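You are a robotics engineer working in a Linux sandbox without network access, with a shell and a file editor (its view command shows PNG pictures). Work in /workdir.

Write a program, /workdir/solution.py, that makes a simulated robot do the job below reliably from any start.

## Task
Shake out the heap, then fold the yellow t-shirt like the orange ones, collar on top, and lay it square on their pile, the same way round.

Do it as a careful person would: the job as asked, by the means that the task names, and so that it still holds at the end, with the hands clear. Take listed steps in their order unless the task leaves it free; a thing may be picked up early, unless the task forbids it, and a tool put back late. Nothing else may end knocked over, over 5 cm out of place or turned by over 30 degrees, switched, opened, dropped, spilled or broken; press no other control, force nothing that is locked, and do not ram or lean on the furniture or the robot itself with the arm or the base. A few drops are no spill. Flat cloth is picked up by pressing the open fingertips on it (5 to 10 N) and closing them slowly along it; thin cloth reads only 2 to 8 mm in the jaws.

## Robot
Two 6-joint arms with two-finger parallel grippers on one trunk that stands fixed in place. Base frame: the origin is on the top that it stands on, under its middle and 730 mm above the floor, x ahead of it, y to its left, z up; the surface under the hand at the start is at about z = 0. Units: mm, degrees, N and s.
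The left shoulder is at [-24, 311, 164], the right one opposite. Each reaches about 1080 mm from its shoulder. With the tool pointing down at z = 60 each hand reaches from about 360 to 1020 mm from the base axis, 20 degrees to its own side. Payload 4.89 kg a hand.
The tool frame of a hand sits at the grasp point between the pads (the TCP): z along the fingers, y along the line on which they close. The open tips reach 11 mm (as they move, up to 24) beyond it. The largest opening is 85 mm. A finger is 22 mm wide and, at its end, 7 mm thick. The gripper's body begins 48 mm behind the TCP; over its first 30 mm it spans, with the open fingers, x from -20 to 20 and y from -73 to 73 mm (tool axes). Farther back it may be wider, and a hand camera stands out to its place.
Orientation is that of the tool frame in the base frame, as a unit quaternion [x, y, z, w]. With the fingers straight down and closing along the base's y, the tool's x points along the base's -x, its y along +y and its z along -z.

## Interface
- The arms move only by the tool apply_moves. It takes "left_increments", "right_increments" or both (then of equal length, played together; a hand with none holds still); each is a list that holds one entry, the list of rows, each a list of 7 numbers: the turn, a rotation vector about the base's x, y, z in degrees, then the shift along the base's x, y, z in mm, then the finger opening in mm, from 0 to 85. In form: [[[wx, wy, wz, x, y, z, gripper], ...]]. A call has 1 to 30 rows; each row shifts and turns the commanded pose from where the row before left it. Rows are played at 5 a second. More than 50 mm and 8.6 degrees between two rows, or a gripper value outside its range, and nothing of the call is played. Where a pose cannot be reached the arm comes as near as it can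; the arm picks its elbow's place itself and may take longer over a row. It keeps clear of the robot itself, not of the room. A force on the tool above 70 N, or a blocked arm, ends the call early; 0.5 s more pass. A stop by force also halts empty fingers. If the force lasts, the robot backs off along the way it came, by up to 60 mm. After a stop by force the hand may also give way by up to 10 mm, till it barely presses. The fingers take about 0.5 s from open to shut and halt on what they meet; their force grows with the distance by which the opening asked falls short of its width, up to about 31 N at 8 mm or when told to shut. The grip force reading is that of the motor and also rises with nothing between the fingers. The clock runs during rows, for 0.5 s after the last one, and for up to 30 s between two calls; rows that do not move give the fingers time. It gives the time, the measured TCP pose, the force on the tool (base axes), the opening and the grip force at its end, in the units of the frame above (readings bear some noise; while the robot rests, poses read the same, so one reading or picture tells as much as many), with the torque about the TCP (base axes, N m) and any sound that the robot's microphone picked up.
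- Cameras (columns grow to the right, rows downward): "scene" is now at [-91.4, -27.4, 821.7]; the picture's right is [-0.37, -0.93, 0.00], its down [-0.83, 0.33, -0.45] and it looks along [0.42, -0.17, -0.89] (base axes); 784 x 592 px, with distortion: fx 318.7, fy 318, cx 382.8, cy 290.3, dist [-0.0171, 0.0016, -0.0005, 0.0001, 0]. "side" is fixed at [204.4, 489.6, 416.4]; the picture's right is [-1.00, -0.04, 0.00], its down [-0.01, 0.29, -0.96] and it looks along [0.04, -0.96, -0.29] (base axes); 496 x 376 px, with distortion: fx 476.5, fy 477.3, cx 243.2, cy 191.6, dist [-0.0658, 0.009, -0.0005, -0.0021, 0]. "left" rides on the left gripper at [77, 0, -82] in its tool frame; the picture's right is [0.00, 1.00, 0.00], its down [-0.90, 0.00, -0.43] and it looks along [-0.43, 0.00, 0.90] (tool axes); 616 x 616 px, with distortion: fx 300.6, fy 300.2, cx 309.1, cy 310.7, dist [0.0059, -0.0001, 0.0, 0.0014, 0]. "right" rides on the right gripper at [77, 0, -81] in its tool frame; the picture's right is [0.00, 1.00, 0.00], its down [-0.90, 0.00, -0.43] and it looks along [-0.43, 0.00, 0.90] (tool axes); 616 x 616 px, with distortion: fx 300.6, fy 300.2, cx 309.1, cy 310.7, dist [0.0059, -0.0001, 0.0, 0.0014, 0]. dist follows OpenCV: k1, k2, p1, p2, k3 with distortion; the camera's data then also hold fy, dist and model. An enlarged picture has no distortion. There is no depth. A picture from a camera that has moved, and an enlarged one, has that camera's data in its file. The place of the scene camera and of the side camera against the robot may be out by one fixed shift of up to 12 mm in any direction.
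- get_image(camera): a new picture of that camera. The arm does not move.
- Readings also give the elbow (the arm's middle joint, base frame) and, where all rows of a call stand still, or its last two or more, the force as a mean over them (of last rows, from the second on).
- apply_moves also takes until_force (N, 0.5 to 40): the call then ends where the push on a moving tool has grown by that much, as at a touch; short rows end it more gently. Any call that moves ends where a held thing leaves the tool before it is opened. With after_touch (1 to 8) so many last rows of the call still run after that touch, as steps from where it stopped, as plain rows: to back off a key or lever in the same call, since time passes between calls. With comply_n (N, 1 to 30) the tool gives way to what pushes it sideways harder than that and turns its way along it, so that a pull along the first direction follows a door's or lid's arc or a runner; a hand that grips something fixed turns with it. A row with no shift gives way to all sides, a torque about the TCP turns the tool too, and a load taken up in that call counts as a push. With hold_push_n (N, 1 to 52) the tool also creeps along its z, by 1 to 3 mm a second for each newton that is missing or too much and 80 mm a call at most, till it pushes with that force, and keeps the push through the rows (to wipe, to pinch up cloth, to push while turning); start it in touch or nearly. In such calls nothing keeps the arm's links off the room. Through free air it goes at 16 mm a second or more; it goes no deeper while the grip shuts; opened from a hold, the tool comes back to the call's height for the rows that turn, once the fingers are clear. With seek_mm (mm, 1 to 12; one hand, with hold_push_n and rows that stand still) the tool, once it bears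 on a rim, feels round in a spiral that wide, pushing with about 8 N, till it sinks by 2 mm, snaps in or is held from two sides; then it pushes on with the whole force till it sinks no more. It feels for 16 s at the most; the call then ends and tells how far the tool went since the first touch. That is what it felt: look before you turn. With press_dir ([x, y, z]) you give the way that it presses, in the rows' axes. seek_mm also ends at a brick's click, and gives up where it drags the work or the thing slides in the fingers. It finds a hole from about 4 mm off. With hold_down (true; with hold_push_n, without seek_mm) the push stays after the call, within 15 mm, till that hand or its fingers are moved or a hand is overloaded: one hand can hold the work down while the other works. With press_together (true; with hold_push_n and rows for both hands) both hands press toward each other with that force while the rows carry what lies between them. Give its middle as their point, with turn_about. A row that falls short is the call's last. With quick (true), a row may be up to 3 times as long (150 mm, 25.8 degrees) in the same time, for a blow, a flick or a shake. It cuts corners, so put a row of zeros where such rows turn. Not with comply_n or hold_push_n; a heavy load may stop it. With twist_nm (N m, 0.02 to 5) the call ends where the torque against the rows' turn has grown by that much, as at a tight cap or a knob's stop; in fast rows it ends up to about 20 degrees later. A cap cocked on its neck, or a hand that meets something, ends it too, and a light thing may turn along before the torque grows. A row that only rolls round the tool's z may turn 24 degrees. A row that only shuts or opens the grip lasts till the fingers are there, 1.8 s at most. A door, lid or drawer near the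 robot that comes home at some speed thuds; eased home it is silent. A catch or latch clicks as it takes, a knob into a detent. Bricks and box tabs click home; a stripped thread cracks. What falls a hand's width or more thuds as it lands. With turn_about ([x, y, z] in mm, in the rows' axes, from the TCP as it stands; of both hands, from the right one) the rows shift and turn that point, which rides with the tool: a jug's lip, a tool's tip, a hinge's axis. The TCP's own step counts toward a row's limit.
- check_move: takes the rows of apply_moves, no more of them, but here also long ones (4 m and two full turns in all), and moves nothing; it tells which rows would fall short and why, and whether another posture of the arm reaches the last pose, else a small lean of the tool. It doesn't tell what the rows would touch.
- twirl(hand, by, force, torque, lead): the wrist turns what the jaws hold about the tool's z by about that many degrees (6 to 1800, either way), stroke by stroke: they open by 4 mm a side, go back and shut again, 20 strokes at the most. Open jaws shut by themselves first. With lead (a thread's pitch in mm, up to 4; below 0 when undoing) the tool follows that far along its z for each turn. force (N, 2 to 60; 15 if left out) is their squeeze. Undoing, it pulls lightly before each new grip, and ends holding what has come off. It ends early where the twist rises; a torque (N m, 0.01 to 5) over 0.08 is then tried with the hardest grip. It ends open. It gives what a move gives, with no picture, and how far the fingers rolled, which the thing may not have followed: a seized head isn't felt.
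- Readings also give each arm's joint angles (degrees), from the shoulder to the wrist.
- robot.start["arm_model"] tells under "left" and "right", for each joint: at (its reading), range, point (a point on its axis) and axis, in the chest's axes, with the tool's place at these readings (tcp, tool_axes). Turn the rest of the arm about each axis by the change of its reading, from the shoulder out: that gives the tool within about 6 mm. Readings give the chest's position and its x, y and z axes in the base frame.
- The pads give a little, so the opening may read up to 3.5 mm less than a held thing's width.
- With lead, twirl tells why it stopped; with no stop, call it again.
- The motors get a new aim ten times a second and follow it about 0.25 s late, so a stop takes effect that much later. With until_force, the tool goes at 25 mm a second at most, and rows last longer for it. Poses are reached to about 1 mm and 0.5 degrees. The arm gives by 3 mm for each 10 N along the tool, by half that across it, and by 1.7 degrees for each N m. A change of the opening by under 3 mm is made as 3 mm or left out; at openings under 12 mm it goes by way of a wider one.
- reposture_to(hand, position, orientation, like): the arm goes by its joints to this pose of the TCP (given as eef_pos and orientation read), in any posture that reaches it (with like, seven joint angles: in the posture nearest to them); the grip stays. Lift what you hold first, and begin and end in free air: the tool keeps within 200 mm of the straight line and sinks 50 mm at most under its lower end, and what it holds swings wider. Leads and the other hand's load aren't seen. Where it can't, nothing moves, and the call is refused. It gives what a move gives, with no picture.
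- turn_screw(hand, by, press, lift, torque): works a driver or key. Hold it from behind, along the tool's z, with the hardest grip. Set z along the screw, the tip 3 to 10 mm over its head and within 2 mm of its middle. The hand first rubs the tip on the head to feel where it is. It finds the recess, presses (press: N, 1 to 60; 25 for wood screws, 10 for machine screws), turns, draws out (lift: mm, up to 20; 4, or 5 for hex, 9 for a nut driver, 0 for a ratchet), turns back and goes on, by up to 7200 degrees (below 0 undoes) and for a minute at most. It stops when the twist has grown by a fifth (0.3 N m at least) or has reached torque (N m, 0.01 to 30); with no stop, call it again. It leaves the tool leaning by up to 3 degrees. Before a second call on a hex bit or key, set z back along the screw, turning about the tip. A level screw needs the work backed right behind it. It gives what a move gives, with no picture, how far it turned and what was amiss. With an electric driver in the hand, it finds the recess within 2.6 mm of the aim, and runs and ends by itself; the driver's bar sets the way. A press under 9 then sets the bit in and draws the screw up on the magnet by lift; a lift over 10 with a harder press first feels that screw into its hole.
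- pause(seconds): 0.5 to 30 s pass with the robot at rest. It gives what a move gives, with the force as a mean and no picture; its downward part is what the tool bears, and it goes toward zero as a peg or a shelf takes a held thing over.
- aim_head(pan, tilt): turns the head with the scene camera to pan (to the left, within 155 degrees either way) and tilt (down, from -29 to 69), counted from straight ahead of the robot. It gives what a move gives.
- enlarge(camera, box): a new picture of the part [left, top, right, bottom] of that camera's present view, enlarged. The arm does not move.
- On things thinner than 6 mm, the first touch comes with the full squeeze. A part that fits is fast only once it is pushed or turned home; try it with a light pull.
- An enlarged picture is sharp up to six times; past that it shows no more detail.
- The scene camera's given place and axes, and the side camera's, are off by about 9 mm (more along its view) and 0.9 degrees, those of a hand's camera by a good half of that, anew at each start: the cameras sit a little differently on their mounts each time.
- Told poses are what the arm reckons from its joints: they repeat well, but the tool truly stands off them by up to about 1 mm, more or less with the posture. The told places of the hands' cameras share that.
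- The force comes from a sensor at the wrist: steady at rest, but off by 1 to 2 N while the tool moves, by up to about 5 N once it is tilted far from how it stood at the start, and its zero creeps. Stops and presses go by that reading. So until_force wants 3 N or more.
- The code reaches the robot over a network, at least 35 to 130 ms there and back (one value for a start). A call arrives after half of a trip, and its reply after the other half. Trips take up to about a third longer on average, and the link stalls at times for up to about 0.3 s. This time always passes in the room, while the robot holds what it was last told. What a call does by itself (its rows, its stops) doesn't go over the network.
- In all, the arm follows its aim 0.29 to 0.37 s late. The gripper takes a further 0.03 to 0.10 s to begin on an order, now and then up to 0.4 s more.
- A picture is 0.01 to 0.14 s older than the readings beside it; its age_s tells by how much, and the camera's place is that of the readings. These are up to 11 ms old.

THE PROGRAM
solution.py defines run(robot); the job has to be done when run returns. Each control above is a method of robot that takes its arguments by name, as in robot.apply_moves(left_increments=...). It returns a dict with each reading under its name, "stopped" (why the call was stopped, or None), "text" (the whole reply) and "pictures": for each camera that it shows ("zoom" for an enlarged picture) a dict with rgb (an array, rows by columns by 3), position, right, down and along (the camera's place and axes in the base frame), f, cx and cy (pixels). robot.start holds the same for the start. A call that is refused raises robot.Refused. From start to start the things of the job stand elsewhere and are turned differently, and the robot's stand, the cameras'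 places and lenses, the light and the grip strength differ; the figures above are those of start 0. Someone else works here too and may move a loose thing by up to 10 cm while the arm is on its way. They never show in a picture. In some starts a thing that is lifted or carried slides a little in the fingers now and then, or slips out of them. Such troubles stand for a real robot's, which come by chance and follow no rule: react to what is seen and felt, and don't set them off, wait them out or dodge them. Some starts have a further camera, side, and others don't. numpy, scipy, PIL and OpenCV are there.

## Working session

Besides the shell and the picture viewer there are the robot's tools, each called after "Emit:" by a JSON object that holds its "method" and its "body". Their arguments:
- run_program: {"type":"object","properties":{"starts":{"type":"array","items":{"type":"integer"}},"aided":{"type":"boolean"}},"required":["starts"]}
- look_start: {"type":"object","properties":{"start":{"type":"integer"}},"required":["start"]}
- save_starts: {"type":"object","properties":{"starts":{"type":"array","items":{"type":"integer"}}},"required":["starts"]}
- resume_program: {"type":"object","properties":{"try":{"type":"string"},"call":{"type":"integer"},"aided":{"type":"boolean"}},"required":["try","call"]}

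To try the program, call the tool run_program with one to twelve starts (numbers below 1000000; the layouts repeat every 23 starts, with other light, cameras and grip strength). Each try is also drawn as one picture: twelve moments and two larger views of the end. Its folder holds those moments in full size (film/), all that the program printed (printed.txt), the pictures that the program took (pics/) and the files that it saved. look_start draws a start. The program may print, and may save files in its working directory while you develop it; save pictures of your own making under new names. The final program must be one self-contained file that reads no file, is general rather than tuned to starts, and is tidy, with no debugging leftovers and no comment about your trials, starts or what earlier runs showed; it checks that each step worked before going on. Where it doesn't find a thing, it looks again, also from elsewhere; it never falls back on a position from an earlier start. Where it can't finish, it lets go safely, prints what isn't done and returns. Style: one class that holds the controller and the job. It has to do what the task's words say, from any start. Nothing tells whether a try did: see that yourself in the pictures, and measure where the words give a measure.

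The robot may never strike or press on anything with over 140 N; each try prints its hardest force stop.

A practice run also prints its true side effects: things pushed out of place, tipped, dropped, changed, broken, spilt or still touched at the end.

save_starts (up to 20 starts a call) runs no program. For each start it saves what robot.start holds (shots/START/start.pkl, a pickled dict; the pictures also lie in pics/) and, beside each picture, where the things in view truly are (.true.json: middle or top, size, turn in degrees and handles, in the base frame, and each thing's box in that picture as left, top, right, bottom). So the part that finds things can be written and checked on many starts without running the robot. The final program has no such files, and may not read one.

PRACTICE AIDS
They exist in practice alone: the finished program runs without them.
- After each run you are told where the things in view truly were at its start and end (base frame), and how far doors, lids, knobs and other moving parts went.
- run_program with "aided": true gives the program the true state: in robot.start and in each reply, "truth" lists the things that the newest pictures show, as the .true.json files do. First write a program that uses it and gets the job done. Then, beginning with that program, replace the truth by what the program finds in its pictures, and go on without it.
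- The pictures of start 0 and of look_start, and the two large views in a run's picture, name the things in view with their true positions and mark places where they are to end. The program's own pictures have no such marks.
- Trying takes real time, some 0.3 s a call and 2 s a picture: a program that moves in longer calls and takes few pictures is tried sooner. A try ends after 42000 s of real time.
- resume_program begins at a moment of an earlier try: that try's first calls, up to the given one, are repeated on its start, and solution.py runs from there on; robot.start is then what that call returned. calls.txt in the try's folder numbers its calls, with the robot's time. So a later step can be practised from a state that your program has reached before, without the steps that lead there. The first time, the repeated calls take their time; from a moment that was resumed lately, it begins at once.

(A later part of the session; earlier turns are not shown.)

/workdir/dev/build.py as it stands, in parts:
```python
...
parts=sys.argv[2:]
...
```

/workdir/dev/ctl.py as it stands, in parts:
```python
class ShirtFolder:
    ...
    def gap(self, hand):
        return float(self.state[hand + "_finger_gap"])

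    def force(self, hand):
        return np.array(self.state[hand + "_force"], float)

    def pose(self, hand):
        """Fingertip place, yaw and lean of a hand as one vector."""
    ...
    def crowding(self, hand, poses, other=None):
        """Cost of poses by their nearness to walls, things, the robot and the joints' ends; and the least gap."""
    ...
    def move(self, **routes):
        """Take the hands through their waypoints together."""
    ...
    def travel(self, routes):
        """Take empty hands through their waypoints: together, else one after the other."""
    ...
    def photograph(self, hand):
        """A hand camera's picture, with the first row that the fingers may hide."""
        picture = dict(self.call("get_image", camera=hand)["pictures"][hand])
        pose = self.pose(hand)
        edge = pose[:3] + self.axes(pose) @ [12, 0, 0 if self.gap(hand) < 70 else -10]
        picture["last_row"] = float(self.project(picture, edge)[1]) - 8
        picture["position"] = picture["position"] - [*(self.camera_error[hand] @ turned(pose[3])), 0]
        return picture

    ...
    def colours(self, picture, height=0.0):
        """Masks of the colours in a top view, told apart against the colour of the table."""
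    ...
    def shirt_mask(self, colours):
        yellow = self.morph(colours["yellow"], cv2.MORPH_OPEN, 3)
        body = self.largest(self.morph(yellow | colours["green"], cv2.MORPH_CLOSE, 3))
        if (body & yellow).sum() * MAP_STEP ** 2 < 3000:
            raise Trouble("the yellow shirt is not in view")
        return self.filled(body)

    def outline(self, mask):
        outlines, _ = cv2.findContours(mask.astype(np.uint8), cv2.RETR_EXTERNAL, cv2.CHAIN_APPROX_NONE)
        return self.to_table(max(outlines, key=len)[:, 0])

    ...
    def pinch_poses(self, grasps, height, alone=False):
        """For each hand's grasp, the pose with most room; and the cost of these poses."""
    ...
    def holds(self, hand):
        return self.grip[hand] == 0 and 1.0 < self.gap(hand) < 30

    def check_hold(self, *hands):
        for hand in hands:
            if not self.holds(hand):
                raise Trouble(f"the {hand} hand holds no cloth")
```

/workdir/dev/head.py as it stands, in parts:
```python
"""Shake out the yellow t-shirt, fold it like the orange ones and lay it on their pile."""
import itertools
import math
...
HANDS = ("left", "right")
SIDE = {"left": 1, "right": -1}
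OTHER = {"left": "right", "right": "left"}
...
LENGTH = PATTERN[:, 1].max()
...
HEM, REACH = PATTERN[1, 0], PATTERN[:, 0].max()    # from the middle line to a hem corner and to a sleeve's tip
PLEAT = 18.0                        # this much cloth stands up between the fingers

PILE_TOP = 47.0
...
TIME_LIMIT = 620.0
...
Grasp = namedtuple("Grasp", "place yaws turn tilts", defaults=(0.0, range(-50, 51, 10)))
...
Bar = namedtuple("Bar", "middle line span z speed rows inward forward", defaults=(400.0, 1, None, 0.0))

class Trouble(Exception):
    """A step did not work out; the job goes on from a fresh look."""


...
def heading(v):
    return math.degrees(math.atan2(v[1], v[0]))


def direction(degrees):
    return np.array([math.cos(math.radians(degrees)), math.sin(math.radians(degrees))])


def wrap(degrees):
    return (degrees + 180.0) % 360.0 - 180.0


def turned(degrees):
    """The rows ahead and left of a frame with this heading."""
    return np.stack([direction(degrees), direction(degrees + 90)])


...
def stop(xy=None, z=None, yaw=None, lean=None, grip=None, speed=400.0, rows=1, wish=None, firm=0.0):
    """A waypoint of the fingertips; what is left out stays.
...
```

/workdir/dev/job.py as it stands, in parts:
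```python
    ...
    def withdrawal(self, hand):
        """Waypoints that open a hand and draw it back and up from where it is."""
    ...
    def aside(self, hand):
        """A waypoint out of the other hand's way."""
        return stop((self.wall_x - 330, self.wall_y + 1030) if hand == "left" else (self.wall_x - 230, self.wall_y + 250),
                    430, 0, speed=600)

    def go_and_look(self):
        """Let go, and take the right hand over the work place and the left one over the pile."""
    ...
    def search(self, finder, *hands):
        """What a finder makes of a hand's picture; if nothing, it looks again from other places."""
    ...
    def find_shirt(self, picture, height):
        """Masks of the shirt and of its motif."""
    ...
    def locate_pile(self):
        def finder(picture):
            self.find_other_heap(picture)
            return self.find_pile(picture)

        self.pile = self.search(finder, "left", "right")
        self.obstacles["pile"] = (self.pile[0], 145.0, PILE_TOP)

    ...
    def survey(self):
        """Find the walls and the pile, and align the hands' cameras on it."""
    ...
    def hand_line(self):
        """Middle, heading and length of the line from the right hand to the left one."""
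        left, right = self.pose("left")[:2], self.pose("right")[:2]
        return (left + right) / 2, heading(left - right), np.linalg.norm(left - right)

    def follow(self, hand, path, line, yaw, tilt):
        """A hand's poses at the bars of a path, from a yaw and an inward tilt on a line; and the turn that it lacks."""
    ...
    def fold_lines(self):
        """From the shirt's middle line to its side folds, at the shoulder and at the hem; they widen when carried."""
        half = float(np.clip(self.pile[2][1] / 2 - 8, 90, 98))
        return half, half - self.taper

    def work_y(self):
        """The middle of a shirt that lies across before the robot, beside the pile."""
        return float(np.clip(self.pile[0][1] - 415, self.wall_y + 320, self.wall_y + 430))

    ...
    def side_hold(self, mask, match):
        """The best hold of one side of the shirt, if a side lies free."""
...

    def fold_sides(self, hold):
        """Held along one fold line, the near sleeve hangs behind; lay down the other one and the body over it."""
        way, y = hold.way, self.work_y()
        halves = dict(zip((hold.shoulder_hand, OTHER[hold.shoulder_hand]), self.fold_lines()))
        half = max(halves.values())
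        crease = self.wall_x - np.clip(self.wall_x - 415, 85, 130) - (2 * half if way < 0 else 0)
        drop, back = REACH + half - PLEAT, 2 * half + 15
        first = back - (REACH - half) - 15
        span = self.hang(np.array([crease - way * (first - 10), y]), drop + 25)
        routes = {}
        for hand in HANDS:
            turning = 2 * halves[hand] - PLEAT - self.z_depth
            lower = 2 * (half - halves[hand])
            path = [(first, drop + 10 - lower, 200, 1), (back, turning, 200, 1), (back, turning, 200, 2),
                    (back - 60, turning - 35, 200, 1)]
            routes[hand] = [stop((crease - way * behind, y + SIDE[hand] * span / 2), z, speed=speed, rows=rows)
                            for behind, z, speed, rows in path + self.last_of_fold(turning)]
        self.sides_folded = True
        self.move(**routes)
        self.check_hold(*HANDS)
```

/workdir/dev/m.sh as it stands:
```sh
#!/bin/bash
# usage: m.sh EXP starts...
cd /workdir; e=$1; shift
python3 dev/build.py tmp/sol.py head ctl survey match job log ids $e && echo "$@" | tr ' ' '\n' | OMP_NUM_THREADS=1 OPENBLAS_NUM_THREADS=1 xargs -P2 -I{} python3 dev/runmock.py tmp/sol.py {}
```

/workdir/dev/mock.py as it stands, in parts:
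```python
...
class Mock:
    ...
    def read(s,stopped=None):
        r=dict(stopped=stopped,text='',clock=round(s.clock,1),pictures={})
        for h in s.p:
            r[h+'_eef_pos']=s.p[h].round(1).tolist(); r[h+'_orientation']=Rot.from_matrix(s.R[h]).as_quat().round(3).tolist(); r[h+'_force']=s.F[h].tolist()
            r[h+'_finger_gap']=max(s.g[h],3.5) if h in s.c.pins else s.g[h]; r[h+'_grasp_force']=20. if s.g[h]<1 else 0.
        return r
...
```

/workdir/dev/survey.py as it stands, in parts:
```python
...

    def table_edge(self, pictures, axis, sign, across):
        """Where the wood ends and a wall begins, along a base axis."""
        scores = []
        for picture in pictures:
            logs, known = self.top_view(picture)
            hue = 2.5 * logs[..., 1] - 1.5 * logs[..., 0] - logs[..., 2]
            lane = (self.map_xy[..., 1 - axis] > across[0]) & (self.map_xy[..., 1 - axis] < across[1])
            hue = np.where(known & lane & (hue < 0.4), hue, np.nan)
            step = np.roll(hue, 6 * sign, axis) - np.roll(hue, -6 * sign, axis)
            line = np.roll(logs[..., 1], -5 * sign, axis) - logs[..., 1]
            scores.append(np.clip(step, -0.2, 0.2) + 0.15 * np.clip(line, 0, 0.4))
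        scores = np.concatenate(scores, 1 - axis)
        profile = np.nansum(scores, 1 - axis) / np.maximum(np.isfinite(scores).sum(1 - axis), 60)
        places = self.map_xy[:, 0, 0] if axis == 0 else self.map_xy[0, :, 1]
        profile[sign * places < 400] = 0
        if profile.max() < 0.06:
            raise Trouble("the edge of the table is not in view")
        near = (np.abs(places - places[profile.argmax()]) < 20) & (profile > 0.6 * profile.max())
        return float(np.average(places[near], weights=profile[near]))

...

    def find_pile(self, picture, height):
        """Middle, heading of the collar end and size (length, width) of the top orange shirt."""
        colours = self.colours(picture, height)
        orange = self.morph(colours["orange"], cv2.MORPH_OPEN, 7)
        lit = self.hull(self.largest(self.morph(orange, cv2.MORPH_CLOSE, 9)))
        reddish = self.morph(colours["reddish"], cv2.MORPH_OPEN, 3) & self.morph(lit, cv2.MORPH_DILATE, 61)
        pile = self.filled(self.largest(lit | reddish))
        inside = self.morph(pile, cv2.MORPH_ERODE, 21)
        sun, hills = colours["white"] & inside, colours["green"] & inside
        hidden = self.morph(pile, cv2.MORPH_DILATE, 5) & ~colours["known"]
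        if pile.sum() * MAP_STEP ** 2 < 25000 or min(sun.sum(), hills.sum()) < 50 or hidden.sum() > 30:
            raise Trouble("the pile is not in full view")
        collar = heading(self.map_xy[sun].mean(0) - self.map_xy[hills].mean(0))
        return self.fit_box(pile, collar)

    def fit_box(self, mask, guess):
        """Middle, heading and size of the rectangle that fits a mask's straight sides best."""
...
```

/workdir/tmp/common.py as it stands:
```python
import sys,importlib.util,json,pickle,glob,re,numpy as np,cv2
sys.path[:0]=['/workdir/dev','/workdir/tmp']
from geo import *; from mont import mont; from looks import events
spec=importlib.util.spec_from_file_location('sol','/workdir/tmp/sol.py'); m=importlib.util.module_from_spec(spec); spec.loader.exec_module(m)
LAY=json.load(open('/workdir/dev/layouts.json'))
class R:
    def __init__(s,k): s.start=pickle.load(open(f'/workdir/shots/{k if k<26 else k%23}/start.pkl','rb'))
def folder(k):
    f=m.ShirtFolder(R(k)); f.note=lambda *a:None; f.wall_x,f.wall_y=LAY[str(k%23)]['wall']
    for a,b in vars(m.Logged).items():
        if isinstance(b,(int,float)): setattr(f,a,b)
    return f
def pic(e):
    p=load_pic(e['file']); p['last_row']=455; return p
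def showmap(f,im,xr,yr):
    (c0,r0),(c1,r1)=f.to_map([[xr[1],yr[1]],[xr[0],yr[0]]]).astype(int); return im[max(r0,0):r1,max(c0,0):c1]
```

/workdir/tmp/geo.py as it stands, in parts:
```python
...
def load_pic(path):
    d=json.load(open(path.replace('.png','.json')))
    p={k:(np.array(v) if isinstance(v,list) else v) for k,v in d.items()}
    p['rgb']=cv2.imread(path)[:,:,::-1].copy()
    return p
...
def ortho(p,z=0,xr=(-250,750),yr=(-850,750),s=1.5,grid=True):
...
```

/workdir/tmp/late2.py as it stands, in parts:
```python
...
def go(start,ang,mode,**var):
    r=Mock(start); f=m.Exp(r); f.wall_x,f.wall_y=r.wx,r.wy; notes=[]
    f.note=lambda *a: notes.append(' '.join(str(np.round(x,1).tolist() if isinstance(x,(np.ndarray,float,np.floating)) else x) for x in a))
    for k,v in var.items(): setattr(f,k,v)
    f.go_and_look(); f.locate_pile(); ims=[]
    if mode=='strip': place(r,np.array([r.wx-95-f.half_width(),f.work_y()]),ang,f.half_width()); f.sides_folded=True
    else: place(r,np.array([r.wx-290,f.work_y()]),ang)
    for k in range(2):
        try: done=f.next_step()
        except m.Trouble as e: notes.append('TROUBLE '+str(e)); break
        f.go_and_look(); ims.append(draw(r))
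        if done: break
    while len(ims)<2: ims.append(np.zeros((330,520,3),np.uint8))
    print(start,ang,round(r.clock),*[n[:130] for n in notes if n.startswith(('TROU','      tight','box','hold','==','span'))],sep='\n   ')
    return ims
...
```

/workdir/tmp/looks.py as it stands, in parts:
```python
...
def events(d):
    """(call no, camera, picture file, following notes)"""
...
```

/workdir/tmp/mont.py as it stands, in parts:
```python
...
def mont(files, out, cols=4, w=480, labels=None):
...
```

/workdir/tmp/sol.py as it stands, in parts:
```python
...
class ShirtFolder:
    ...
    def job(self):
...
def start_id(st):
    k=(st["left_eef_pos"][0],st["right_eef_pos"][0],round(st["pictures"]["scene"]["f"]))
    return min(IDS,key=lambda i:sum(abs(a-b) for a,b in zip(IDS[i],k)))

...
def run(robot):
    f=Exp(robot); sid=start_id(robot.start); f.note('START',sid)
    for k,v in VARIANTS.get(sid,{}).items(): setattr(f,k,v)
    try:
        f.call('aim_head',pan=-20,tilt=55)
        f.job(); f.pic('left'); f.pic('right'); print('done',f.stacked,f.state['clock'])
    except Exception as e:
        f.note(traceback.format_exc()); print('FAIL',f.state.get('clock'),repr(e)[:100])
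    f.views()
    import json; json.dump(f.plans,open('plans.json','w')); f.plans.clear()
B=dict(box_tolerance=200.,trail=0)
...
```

```bash
cd /workdir; python3 - <<'EOF'
s=open('dev/job.py').read()
s=s[:s.index('    def fold_sides')]
s+='''    def fold_sides(self, hold):
        """Held along one fold line, the near sleeve hangs behind; lay down the other one and the body over it."""
        way, y = hold.way, self.work_y()
        halves = dict(zip((hold.shoulder_hand, OTHER[hold.shoulder_hand]), self.fold_lines()))
        half = max(halves.values())
        crease = self.wall_x - np.clip(self.wall_x - 415, 85, 130) - (2 * half if way > 0 else 0)
        flap = REACH - half
        span = self.hang(np.array([crease + way * (flap + 15), y]), REACH + half - PLEAT + 25)
        routes = {}
        for hand in HANDS:
            body = 2 * halves[hand] - PLEAT - self.z_depth
            path = [(flap + 5, body + flap + 12, 200, 1), (-10, body, 200, 1), (-10, body, 200, 2), (50, body - 35, 200, 1),
                    (body - 43, 62, 200, 1), (body - 2, 14, 150, 1)]
            routes[hand] = [stop((crease + way * ahead, y + SIDE[hand] * span / 2), z, speed=speed, rows=rows)
                            for ahead, z, speed, rows in path]
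        self.sides_folded = True
        self.move(**routes)
        self.check_hold(*HANDS)

    def measure(self, mask, motif, guess):
        """The box of a folded shirt, with the heading of its collar; what juts out at its ends and sides; the motif's offset."""
        if motif.sum() < 600:
            raise Trouble("the motif is not on top")
        middle, angle, size = self.fit_box(mask, guess)
        local = (self.outline(mask) - middle) @ turned(angle).T
        jutting = np.stack([-local.min(0), local.max(0)]) - size / 2
        return middle, angle, size, jutting, (self.map_xy[motif].mean(0) - middle) @ turned(angle).T

    def find_strip(self, mask, motif):
        """Middle, heading of the collar and size of the shirt, if it lies face up with both sides folded under well."""
        if motif.sum() < 600:
            return None
        guess = 90.0 if self.map_xy[motif][:, 1].mean() > self.map_xy[mask][:, 1].mean() else -90.0
        middle, angle, size, jutting, offset = self.measure(mask, motif, guess)
        self.note("box", middle, angle, size, jutting, offset)  # DEV
        if (np.abs(size - [LENGTH - 8, sum(self.fold_lines()) + 5]) < [35, 22]).all() \\
                and (jutting < [32, 24]).all() and abs(offset[1]) < 22:
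            return middle, angle, size
        return None

    # ---------------------------------------------------------------- stacking

    def way_to_pile(self, waist, line, span, length):
        """The bars that lift the shirt by its waist, turn it and lay it on the pile from the collar end."""
        middle, angle, _ = self.pile
        ahead, drop, inward = direction(angle), length / 2 - WAIST_PLEAT, self.inward
        end = middle - (length / 4 - WAIST_PLEAT - self.end_shift) * ahead
        first, top = end + (drop + self.pile_lead) * ahead, PILE_TOP + drop + 30
        path = [Bar(waist, line, span, 50, 200, inward=0), Bar(waist, line, span, drop + 15, 260, inward=inward)]
        path += [Bar(waist + part * (first - waist), line + part * wrap(angle + 90 - line), span, top, 260, inward=inward)
                 for part in (0.25, 0.5, 0.75, 1.0)]
        return path + [Bar(first, angle + 90, span, top - self.sink, rows=6, inward=inward),
                       Bar(end + 140 * ahead, angle + 90, span, PILE_TOP + 125, self.lay_speed, inward=inward),
                       Bar(end + 50 * ahead, angle + 90, span, PILE_TOP + 66, self.lay_speed, inward=inward / 2, forward=15),
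                       Bar(end, angle + 90, span, PILE_TOP + 20, 130, inward=0, forward=15)]

    def waist_grasps(self, path):
        """Grasps square to the shirt at the first bar, tilted so that the arms have room all the way as they are."""
        path = [path[0]._replace(z=5)] + path
        line, weights = path[0].line, np.array([2.0] + [0.1 if bar.forward else 1.0 for bar in path[1:]])
        grasps, poses, costs = {}, {}, {}
        for hand in HANDS:
            place = path[0].middle + SIDE[hand] * path[0].span / 2 * direction(line)
            facing, options = self.facing(hand, place), []
            for flip, tilt in itertools.product((1, -1), range(-15, 31, 5)):
                yaw = facing + wrap(line + 90 - 90 * flip - facing)
                way, lacks = self.follow(hand, path, line, yaw, tilt)
                grasp = Grasp(place, [way[0, 3]], tilts=[-SIDE[hand] * flip * tilt])
                options.append((grasp, way, 10 * lacks ** 2 @ weights + 0.5 * tilt ** 2))
            grasps[hand], poses[hand], costs[hand] = zip(*options)
        left, right = np.broadcast_arrays(np.array(poses["left"])[:, None], np.array(poses["right"]))
        pairs = (self.crowding("left", left, right)[0] + self.crowding("right", right, left)[0]) @ weights
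        pairs += np.add.outer(costs["left"], costs["right"])
        picks = np.unravel_index(pairs.argmin(), pairs.shape)
        self.note("waist", pairs.min(), [(grasps[h][pick].yaws[0].round(), grasps[h][pick].tilts[0], round(costs[h][pick])) for h, pick in zip(HANDS, picks)])  # DEV
        return {h: grasps[h][pick] for h, pick in zip(HANDS, picks)}

    def stack(self, strip):
        """Lift the shirt by its waist, so that it hangs in two halves, and lay it on the pile, collar up."""
        self.locate_pile()
        waist, collar, (length, width) = strip
        span = max(width - 2 * self.waist_inset, 100.0)
        grasps = self.waist_grasps(self.way_to_pile(waist + self.waist_shift * direction(collar), collar + 90, span, length))
        self.pinch(grasps, 3.0, 2 * WAIST_PLEAT + 4, push=9.0)
        self.sides_folded = False
        waist, line, span = self.hand_line()
        self.carry(self.way_to_pile(waist, line, span + 3, length))

    def check_pile(self):
        """Look at the shirt on the pile from above and from both sides; raise what is wrong with it."""
        self.go_and_look()
        middle, angle, size = self.pile
        mask, motif = self.search(lambda picture: self.find_shirt(picture, PILE_TOP + 13), "left")
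        own_middle, own_angle, own_size, jutting, offset = self.measure(mask, motif, angle)
        shift = turned(angle) @ (own_middle - middle)
        self.note("packet", shift, wrap(own_angle - angle), own_size, size, jutting, offset)  # DEV
        reach = []
        for hand in HANDS:
            outward = direction(angle + 65 * SIDE[hand])
            with contextlib.suppress(Trouble):
                view = stop(middle + 200 * outward, 290, heading(-outward), wish=-28 * outward, speed=600)
                self.travel({hand: [view], OTHER[hand]: [self.aside(OTHER[hand])]})
                side_mask = self.shirt_mask(self.colours(self.photograph(hand), PILE_TOP))
                reach.append(np.percentile(SIDE[hand] * (self.outline(side_mask) - middle) @ direction(angle + 90), 99))
        self.note("reach", np.array(reach))  # DEV
        if (np.abs(own_size - size - [12, 8]) > 25).any() or (np.abs(shift) + np.abs(own_size - size - [12, 8]) / 2 > 25).any():
            raise Trouble("the shirt does not lie square on the pile")
        if abs(offset[1]) > 25 or (jutting > [28, 22]).any() or max(reach, default=0) > size[1] / 2 + 45:
            raise Trouble("the shirt on the pile is not folded neatly")

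    # ---------------------------------------------------------------- the job

    def set_down(self):
        """Bring whatever the hands still hold down to the table."""
        held = [h for h in HANDS if self.holds(h) and self.pose(h)[2] > 120]
        if len(held) == 2:
            middle, line, span = self.hand_line()
            place = np.array([self.wall_x - 130, self.wall_y + 410])
            self.carry([Bar(middle, line, span - 10, 350), Bar(place - [130, 0], 90.0, span - 10, 350), Bar(place, 90.0, span - 10, 30)])
        elif held:
            hand, other = held[0], OTHER[held[0]]
            self.move(**{other: self.withdrawal(other) + [self.aside(other)]})
            self.move(**{hand: [stop(z=520), stop((self.wall_x - 170, self.wall_y + 620)),
                                stop((self.wall_x - 150, self.wall_y + 380), 40)]})

    def next_step(self):
        """Look at the shirt and do what it needs next; tell whether it has been laid on the pile."""
        self.go_and_look()
        mask, motif = self.search(lambda picture: self.find_shirt(picture, 9.0 if self.sides_folded else 4.0), "right", "left")
        self.repeats += 1
        strip = self.find_strip(mask, motif) if self.sides_folded and self.repeats < 3 else None
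        if strip:
            self.stack(strip)
            return True
        self.sides_folded = False
        match = self.match_pattern(mask)
        hold = self.side_hold(mask, match) if match and match["score"] > 380 and self.repeats < 6 else None
        if hold is None:
            self.repeats = 0
            self.shake_out(mask, match)
            return False
        origin, axes = match["frame"]
        face_up = (np.linalg.norm(self.map_xy[motif] - origin - 325 * axes[1], axis=1) < 90).sum() > 25
        self.note("hold", hold[1:], face_up)  # DEV
        self.lowest_tip = None
        self.pinch(hold.grasps)
        if hold.on_line and face_up:
            self.fold_sides(hold)
            self.repeats = 0
        else:
            self.lay_out(self.work_y(), hold.way if face_up else -hold.way, REACH + self.fold_lines()[0] - PLEAT)
        return False

    def work(self):
        """Do the job; tell what is not done, if anything."""
        undone = "the time has run out"
        while self.state["clock"] < TIME_LIMIT and self.setbacks < 15:
            stacked = False
            try:
                if self.pile is None:
                    self.survey()
                stacked = self.next_step()
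                if stacked:
                    self.check_pile()
                    return None
            except Trouble as trouble:
                self.note("TROUBLE", str(trouble))  # DEV
                undone = str(trouble)
                self.setbacks += 1
                if stacked and self.state["clock"] > self.redo_until:
                    break
                with contextlib.suppress(Trouble):
                    self.set_down()
        return undone

    def run(self):
        undone = self.work()
        with contextlib.suppress(Trouble):
            self.go_and_look()
        if undone:
            print(f"The yellow t-shirt does not lie neatly folded on the pile: {undone}.")
'''
open('dev/job.py','w').write(s)
def sub(path,old,new,count=1):
    s=open(path).read(); assert old in s,(path,old[:60]); open(path,'w').write(s.replace(old,new,count))
H='dev/head.py'
sub(H,'import itertools','import contextlib\nimport itertools')
sub(H,'''PLEAT = 18.0                        # this much cloth stands up between the fingers
''','''PLEAT, WAIST_PLEAT = 18.0, 28.0     # this much cloth stands up between the fingers; in the wide pinch at the waist
''')
sub(H,'''

class Trouble(''','''# One side of the shirt in both hands: whether on its fold line, toward which x its sleeve will hang, who has the shoulder.
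Hold = namedtuple("Hold", "grasps on_line way shoulder_hand")


class Trouble(''')
sub('dev/survey.py','''    def find_pile(self, picture, height):''','''    def find_pile(self, picture):''')
sub('dev/survey.py','colours = self.colours(picture, height)\n        orange','colours = self.colours(picture, PILE_TOP - 9)\n        orange')
EOF
cat > dev/log.py <<'EOF'

import time, traceback, json
class Logged(ShirtFolder):
    z_depth=2.; taper=7.; waist_inset=42.; pile_lead=55.; end_shift=5.; waist_shift=3.; inward=5.; lay_speed=200.; sink=18.; redo_until=0.
    def note(self,*a):
        with open('log.txt','a') as f: print(*[np.round(x,2).tolist() if isinstance(x,(np.ndarray,float,np.floating)) else x for x in a],file=f)
    n=0
    def call(self,name,**k):
        t=time.time(); r=super().call(name,**k); self.n+=1
        o={a:b for a,b in k.items() if 'increments' not in a and a!='quick'}
        rows=[len(b[0]) for a,b in k.items() if 'increments' in a][:1]
        text=[l for l in r.get('text','').split('\n') if l and not l.startswith(('left','right','clock','chest','head pan','truth'))]
        self.note(f"#{self.n} t={r.get('clock')} real={time.time()-t:.0f} {name} {rows} {o}", 'STOP '+str(r['stopped']) if r.get('stopped') else '', ' | '.join(text)[:400] if name=='apply_moves' else '')
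        if name=='apply_moves':
            for h in HANDS:
                if h+'_increments' in k: self.note('     ',h,self.pose(h).round().astype(int).tolist(),'F',self.force(h),'gap',self.gap(h))
        if r.get('truth') and name=='get_image':
            self.note('   truth',json.dumps([{a:b for a,b in t.items() if a!='box'} for t in r['truth'] if 'shirt' in t['name']],separators=(',',':')))
        return r
    def check_gaps(self,hand,gaps,rows):
        if gaps.min()<5:
            i=gaps.argmin(); k=int(np.argmin([p[i].min() for p in self.parts])); name=(['joint','wallx','wally','table','self','mast']+list(self.obstacles)+['arm'])[k]; j=int(self.parts[k][i].argmin())
            self.note('      tight',hand,round(float(gaps.min())),name,divmod(j,18) if name=='arm' else divmod(j,10) if name=='self' else j,'row',int(i),'of',len(rows),rows[i].round().astype(int).tolist())
        super().check_gaps(hand,gaps,rows)
    plans=[]
    def plan(self,routes):
        p=super().plan(routes); self.plans.append({h:(p[h][:,:6] if h in p else self.pose(h)[None]).round(1).tolist() for h in HANDS}); return p
    def match_pattern(self,mask):
        m=super().match_pattern(mask)
        if m: self.note('match',round(m['score']),m['frame'][0].round(),round(heading(m['frame'][1][1]),1))
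        return m
    def side_grasps(self,mask,match,side):
        r=super().side_grasps(mask,match,side)
        if r: self.note('side',side,r[0].place.round(),r[1].place.round(),r[2],r[3])
        return r
    def pinch(self,grasps,*a,**k):
        self.note('pinch',{h:g.place.round().tolist() for h,g in grasps.items()}); super().pinch(grasps,*a,**k)
    def hang(self,*a):
        r=super().hang(*a); self.note('span',r); return r
    def find_pile(self,p):
        r=super().find_pile(p); self.note('pile',*r); return r
    def align_camera(self,h):
        super().align_camera(h); self.note('camera',h,self.camera_error[h])
    def shake_and_string_out(self):
        r=super().shake_and_string_out(); self.note('trailing',*r); return r
for _n in ('shake_out','lay_out','fold_sides','stack','set_down','check_pile'):
    def _w(self,*a,_n=_n): self.note('==',_n,self.state['clock']); return getattr(ShirtFolder,_n)(self,*a)
    setattr(Logged,_n,_w)
EOF
cat > dev/e8.py <<'EOF'

class Enough(Exception): pass
class Exp(Logged):
    def pic(self,c): return self.call('get_image',camera=c)['pictures'][c]
    def views(self):
        self.pic('scene')
        if 'side' in self.robot.start['pictures']: self.pic('side')
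    def shake_out(self,*a):
        if self.state['clock']>135: raise Enough()
        super().shake_out(*a)
    def lay_out(self,*a):
        if self.state['clock']>175: raise Enough()
        super().lay_out(*a)
    def carry(self,path):
        super().carry(path)
        if path[0].inward is not None: self.views()
    def fold_sides(self,hold):
        super().fold_sides(hold); self.views()
    def set_down(self):
        self.views(); super().set_down()
def run(robot):
    f=Exp(robot); sid=start_id(robot.start); f.note('START',sid,VARIANTS.get(sid))
    for k,v in VARIANTS.get(sid,{}).items(): setattr(f,k,v)
    try:
        f.call('aim_head',pan=0,tilt=60)
        f.run(); print('end',f.state['clock'])
    except Exception as e:
        f.note(traceback.format_exc()); print('FAIL',f.state.get('clock'),repr(e)[:100])
    f.views()
    json.dump(f.plans,open('plans.json','w')); f.plans.clear()
VARIANTS={}
EOF
sed -i 's/f.go_and_look(); f.locate_pile(); ims=\[\]/f.go_and_look(); f.locate_pile(); ims=[]/' tmp/late2.py
time bash dev/m.sh e8 0 13; tail -40 tmp/mock0/log.txt | cut -c1-200
```

```text
0 FAIL 136.2 Enough()
   real 11 clock 136
13 FAIL 149.1 Enough()
   real 13 clock 149
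      left [536, -48, 2, -85, 0, 0] F [0.0, 0.0, 0.0] gap 40.0
#60 t=125.7 real=0 apply_moves [9] {'hold_push_n': 7.0}  
      left [536, -48, 2, -85, 0, 0] F [0.0, 0.0, 0.0] gap 3.5
== lay_out 125.7
#61 t=127.2 real=0 apply_moves [5] {}  
      left [396, -5, 390, -81, 0, 0] F [0.0, 0.0, 0.0] gap 3.5
      right [396, -470, 390, -42, 10, -10] F [0.0, 0.0, 0.0] gap 3.5
#62 t=128.9 real=0 apply_moves [20] {'until_force': 3.5} STOP touch 
      left [396, 15, 390, -81, 0, 0] F [0.0, 0.0, 0.0] gap 3.5
      right [396, -490, 390, -42, 10, -10] F [0.0, 0.0, 0.0] gap 3.5
span 493.78
#63 t=133.4 real=0 apply_moves [20] {}  
      left [576, 9, 20, -81, 17, 0] F [0.0, 0.0, 0.0] gap 3.5
      right [576, -484, 20, -42, 7, -20] F [0.0, 0.0, 0.0] gap 3.5
#64 t=136.1 real=0 apply_moves [8] {}  
      left [308, 127, 430, 0, 0, 0] F [0.0, 0.0, 0.0] gap 85.0
      right [396, -248, 450, 0, 0, 0] F [0.0, 0.0, 0.0] gap 85.0
#65 t=136.2 real=0 get_image [] {'camera': 'right'}  
   truth [{"name":"yellow t-shirt","centre":[483.0,-247.0,10.0],"own_corners":[[337.0,-235.0,11.0],[555.0,16.0,4.0],[549.0,-462.0,2.0],[353.0,-58.0,8.0]],"neck":[365.0,-358.0,4.0],"lies_open":0.5},{"n
match 652 [780.0, -138.0] -151.9
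Traceback (most recent call last):
  File "/workdir/tmp/sol.py", line 1156, in run
    f.run(); print('end',f.state['clock'])
    ~~~~~^^
  File "/workdir/tmp/sol.py", line 1074, in run
    undone = self.work()
  File "/workdir/tmp/sol.py", line 1059, in work
    stacked = self.next_step()
  File "/workdir/tmp/sol.py", line 1037, in next_step
    self.shake_out(mask, match)
    ~~~~~~~~~~~~~~^^^^^^^^^^^^^
  File "/workdir/tmp/sol.py", line 1139, in shake_out
    if self.state['clock']>135: raise Enough()
                                ^^^^^^^^^^^^^^
sol.Enough

#66 t=136.3 real=0 get_image [] {'camera': 'scene'}  
   truth [{"name":"yellow t-shirt","centre":[483.0,-247.0,10.0],"own_corners":[[337.0,-235.0,11.0],[555.0,16.0,4.0],[549.0,-462.0,2.0],[353.0,-58.0,8.0]],"neck":[365.0,-358.0,4.0],"lies_open":0.5},{"n
#67 t=136.4 real=0 get_image [] {'camera': 'side'}  
   truth [{"name":"yellow t-shirt","centre":[483.0,-247.0,10.0],"own_corners":[[337.0,-235.0,11.0],[555.0,16.0,4.0],[549.0,-462.0,2.0],[353.0,-58.0,8.0]],"neck":[365.0,-358.0,4.0],"lies_open":0.5},{"n
real	0m13.298s
user	0m23.742s
sys	0m0.997s
```

```bash
cd /workdir/tmp; cat > holds.py <<'EOF'
from common import *
def fold(s):
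    f=folder(int(s)); L=LAY[str(int(s)%23)]; f.pile=(np.array(L['pile'][:2],float),L['pile'][2],np.array([230,202.])); f.obstacles['pile']=(f.pile[0],145.,47.); return f
if __name__=='__main__':
    ims=[];lab=[];xr=(80,680);yr=(-680,200); P=lambda p:(int((yr[1]-p[1])/1.6),int((xr[1]-p[0])/1.6))
    for run in sys.argv[1].split(','):
      for d in sorted(glob.glob(f'/workdir/runs/{run}_start*')):
        s=d.split('start')[-1]; f=fold(s)
        for e in events(d):
            if e['cam']!='right' or not e['file'] or not any(n.startswith('match') for n in e['notes']): continue
            p=load_pic(e['file']); p['last_row']=440
            try: mask,motif=f.find_shirt(p,4.)
            except m.Trouble as t: print(s,e['t'],t); continue
            match=f.match_pattern(mask)
            if not match or not float(sys.argv[2])<=match['score']<float(sys.argv[3]): continue
            h=f.side_hold(mask,match); im=ortho(p,4,xr,yr,1.6,False); o,A=match['frame']
            for q,ok in zip(o+match['points']@A,match['fits']): cv2.circle(im,P(q),2,(0,255,0) if ok else (0,0,200),-1)
            face=(np.linalg.norm(f.map_xy[motif]-o-325*A[1],axis=1)<90).sum(); t=''
            if h:
                poses=f.pinch_poses(h.grasps,0.)[0]
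                for k,g in h.grasps.items():
                    cv2.circle(im,P(g.place),9,(0,0,255) if k=='right' else (255,0,0),3); c=m.direction(poses[k][3]+90)*30; cv2.line(im,P(g.place-c),P(g.place+c),(255,255,255),2)
                    t+=str(int(np.argmin(np.abs(np.array(g.yaws)-poses[k][3]))//2))
            ims.append(im); lab.append(f"{s} t{e['t']:.0f} {match['score']:.0f} {h and (int(h[1]),h[2])} f{face} r{t}")
    mont(ims,'/workdir/tmp/m1.png',7,280,lab)
EOF
OMP_NUM_THREADS=1 python3 holds.py 010,008 380 2000
```

```text
(no output)
```

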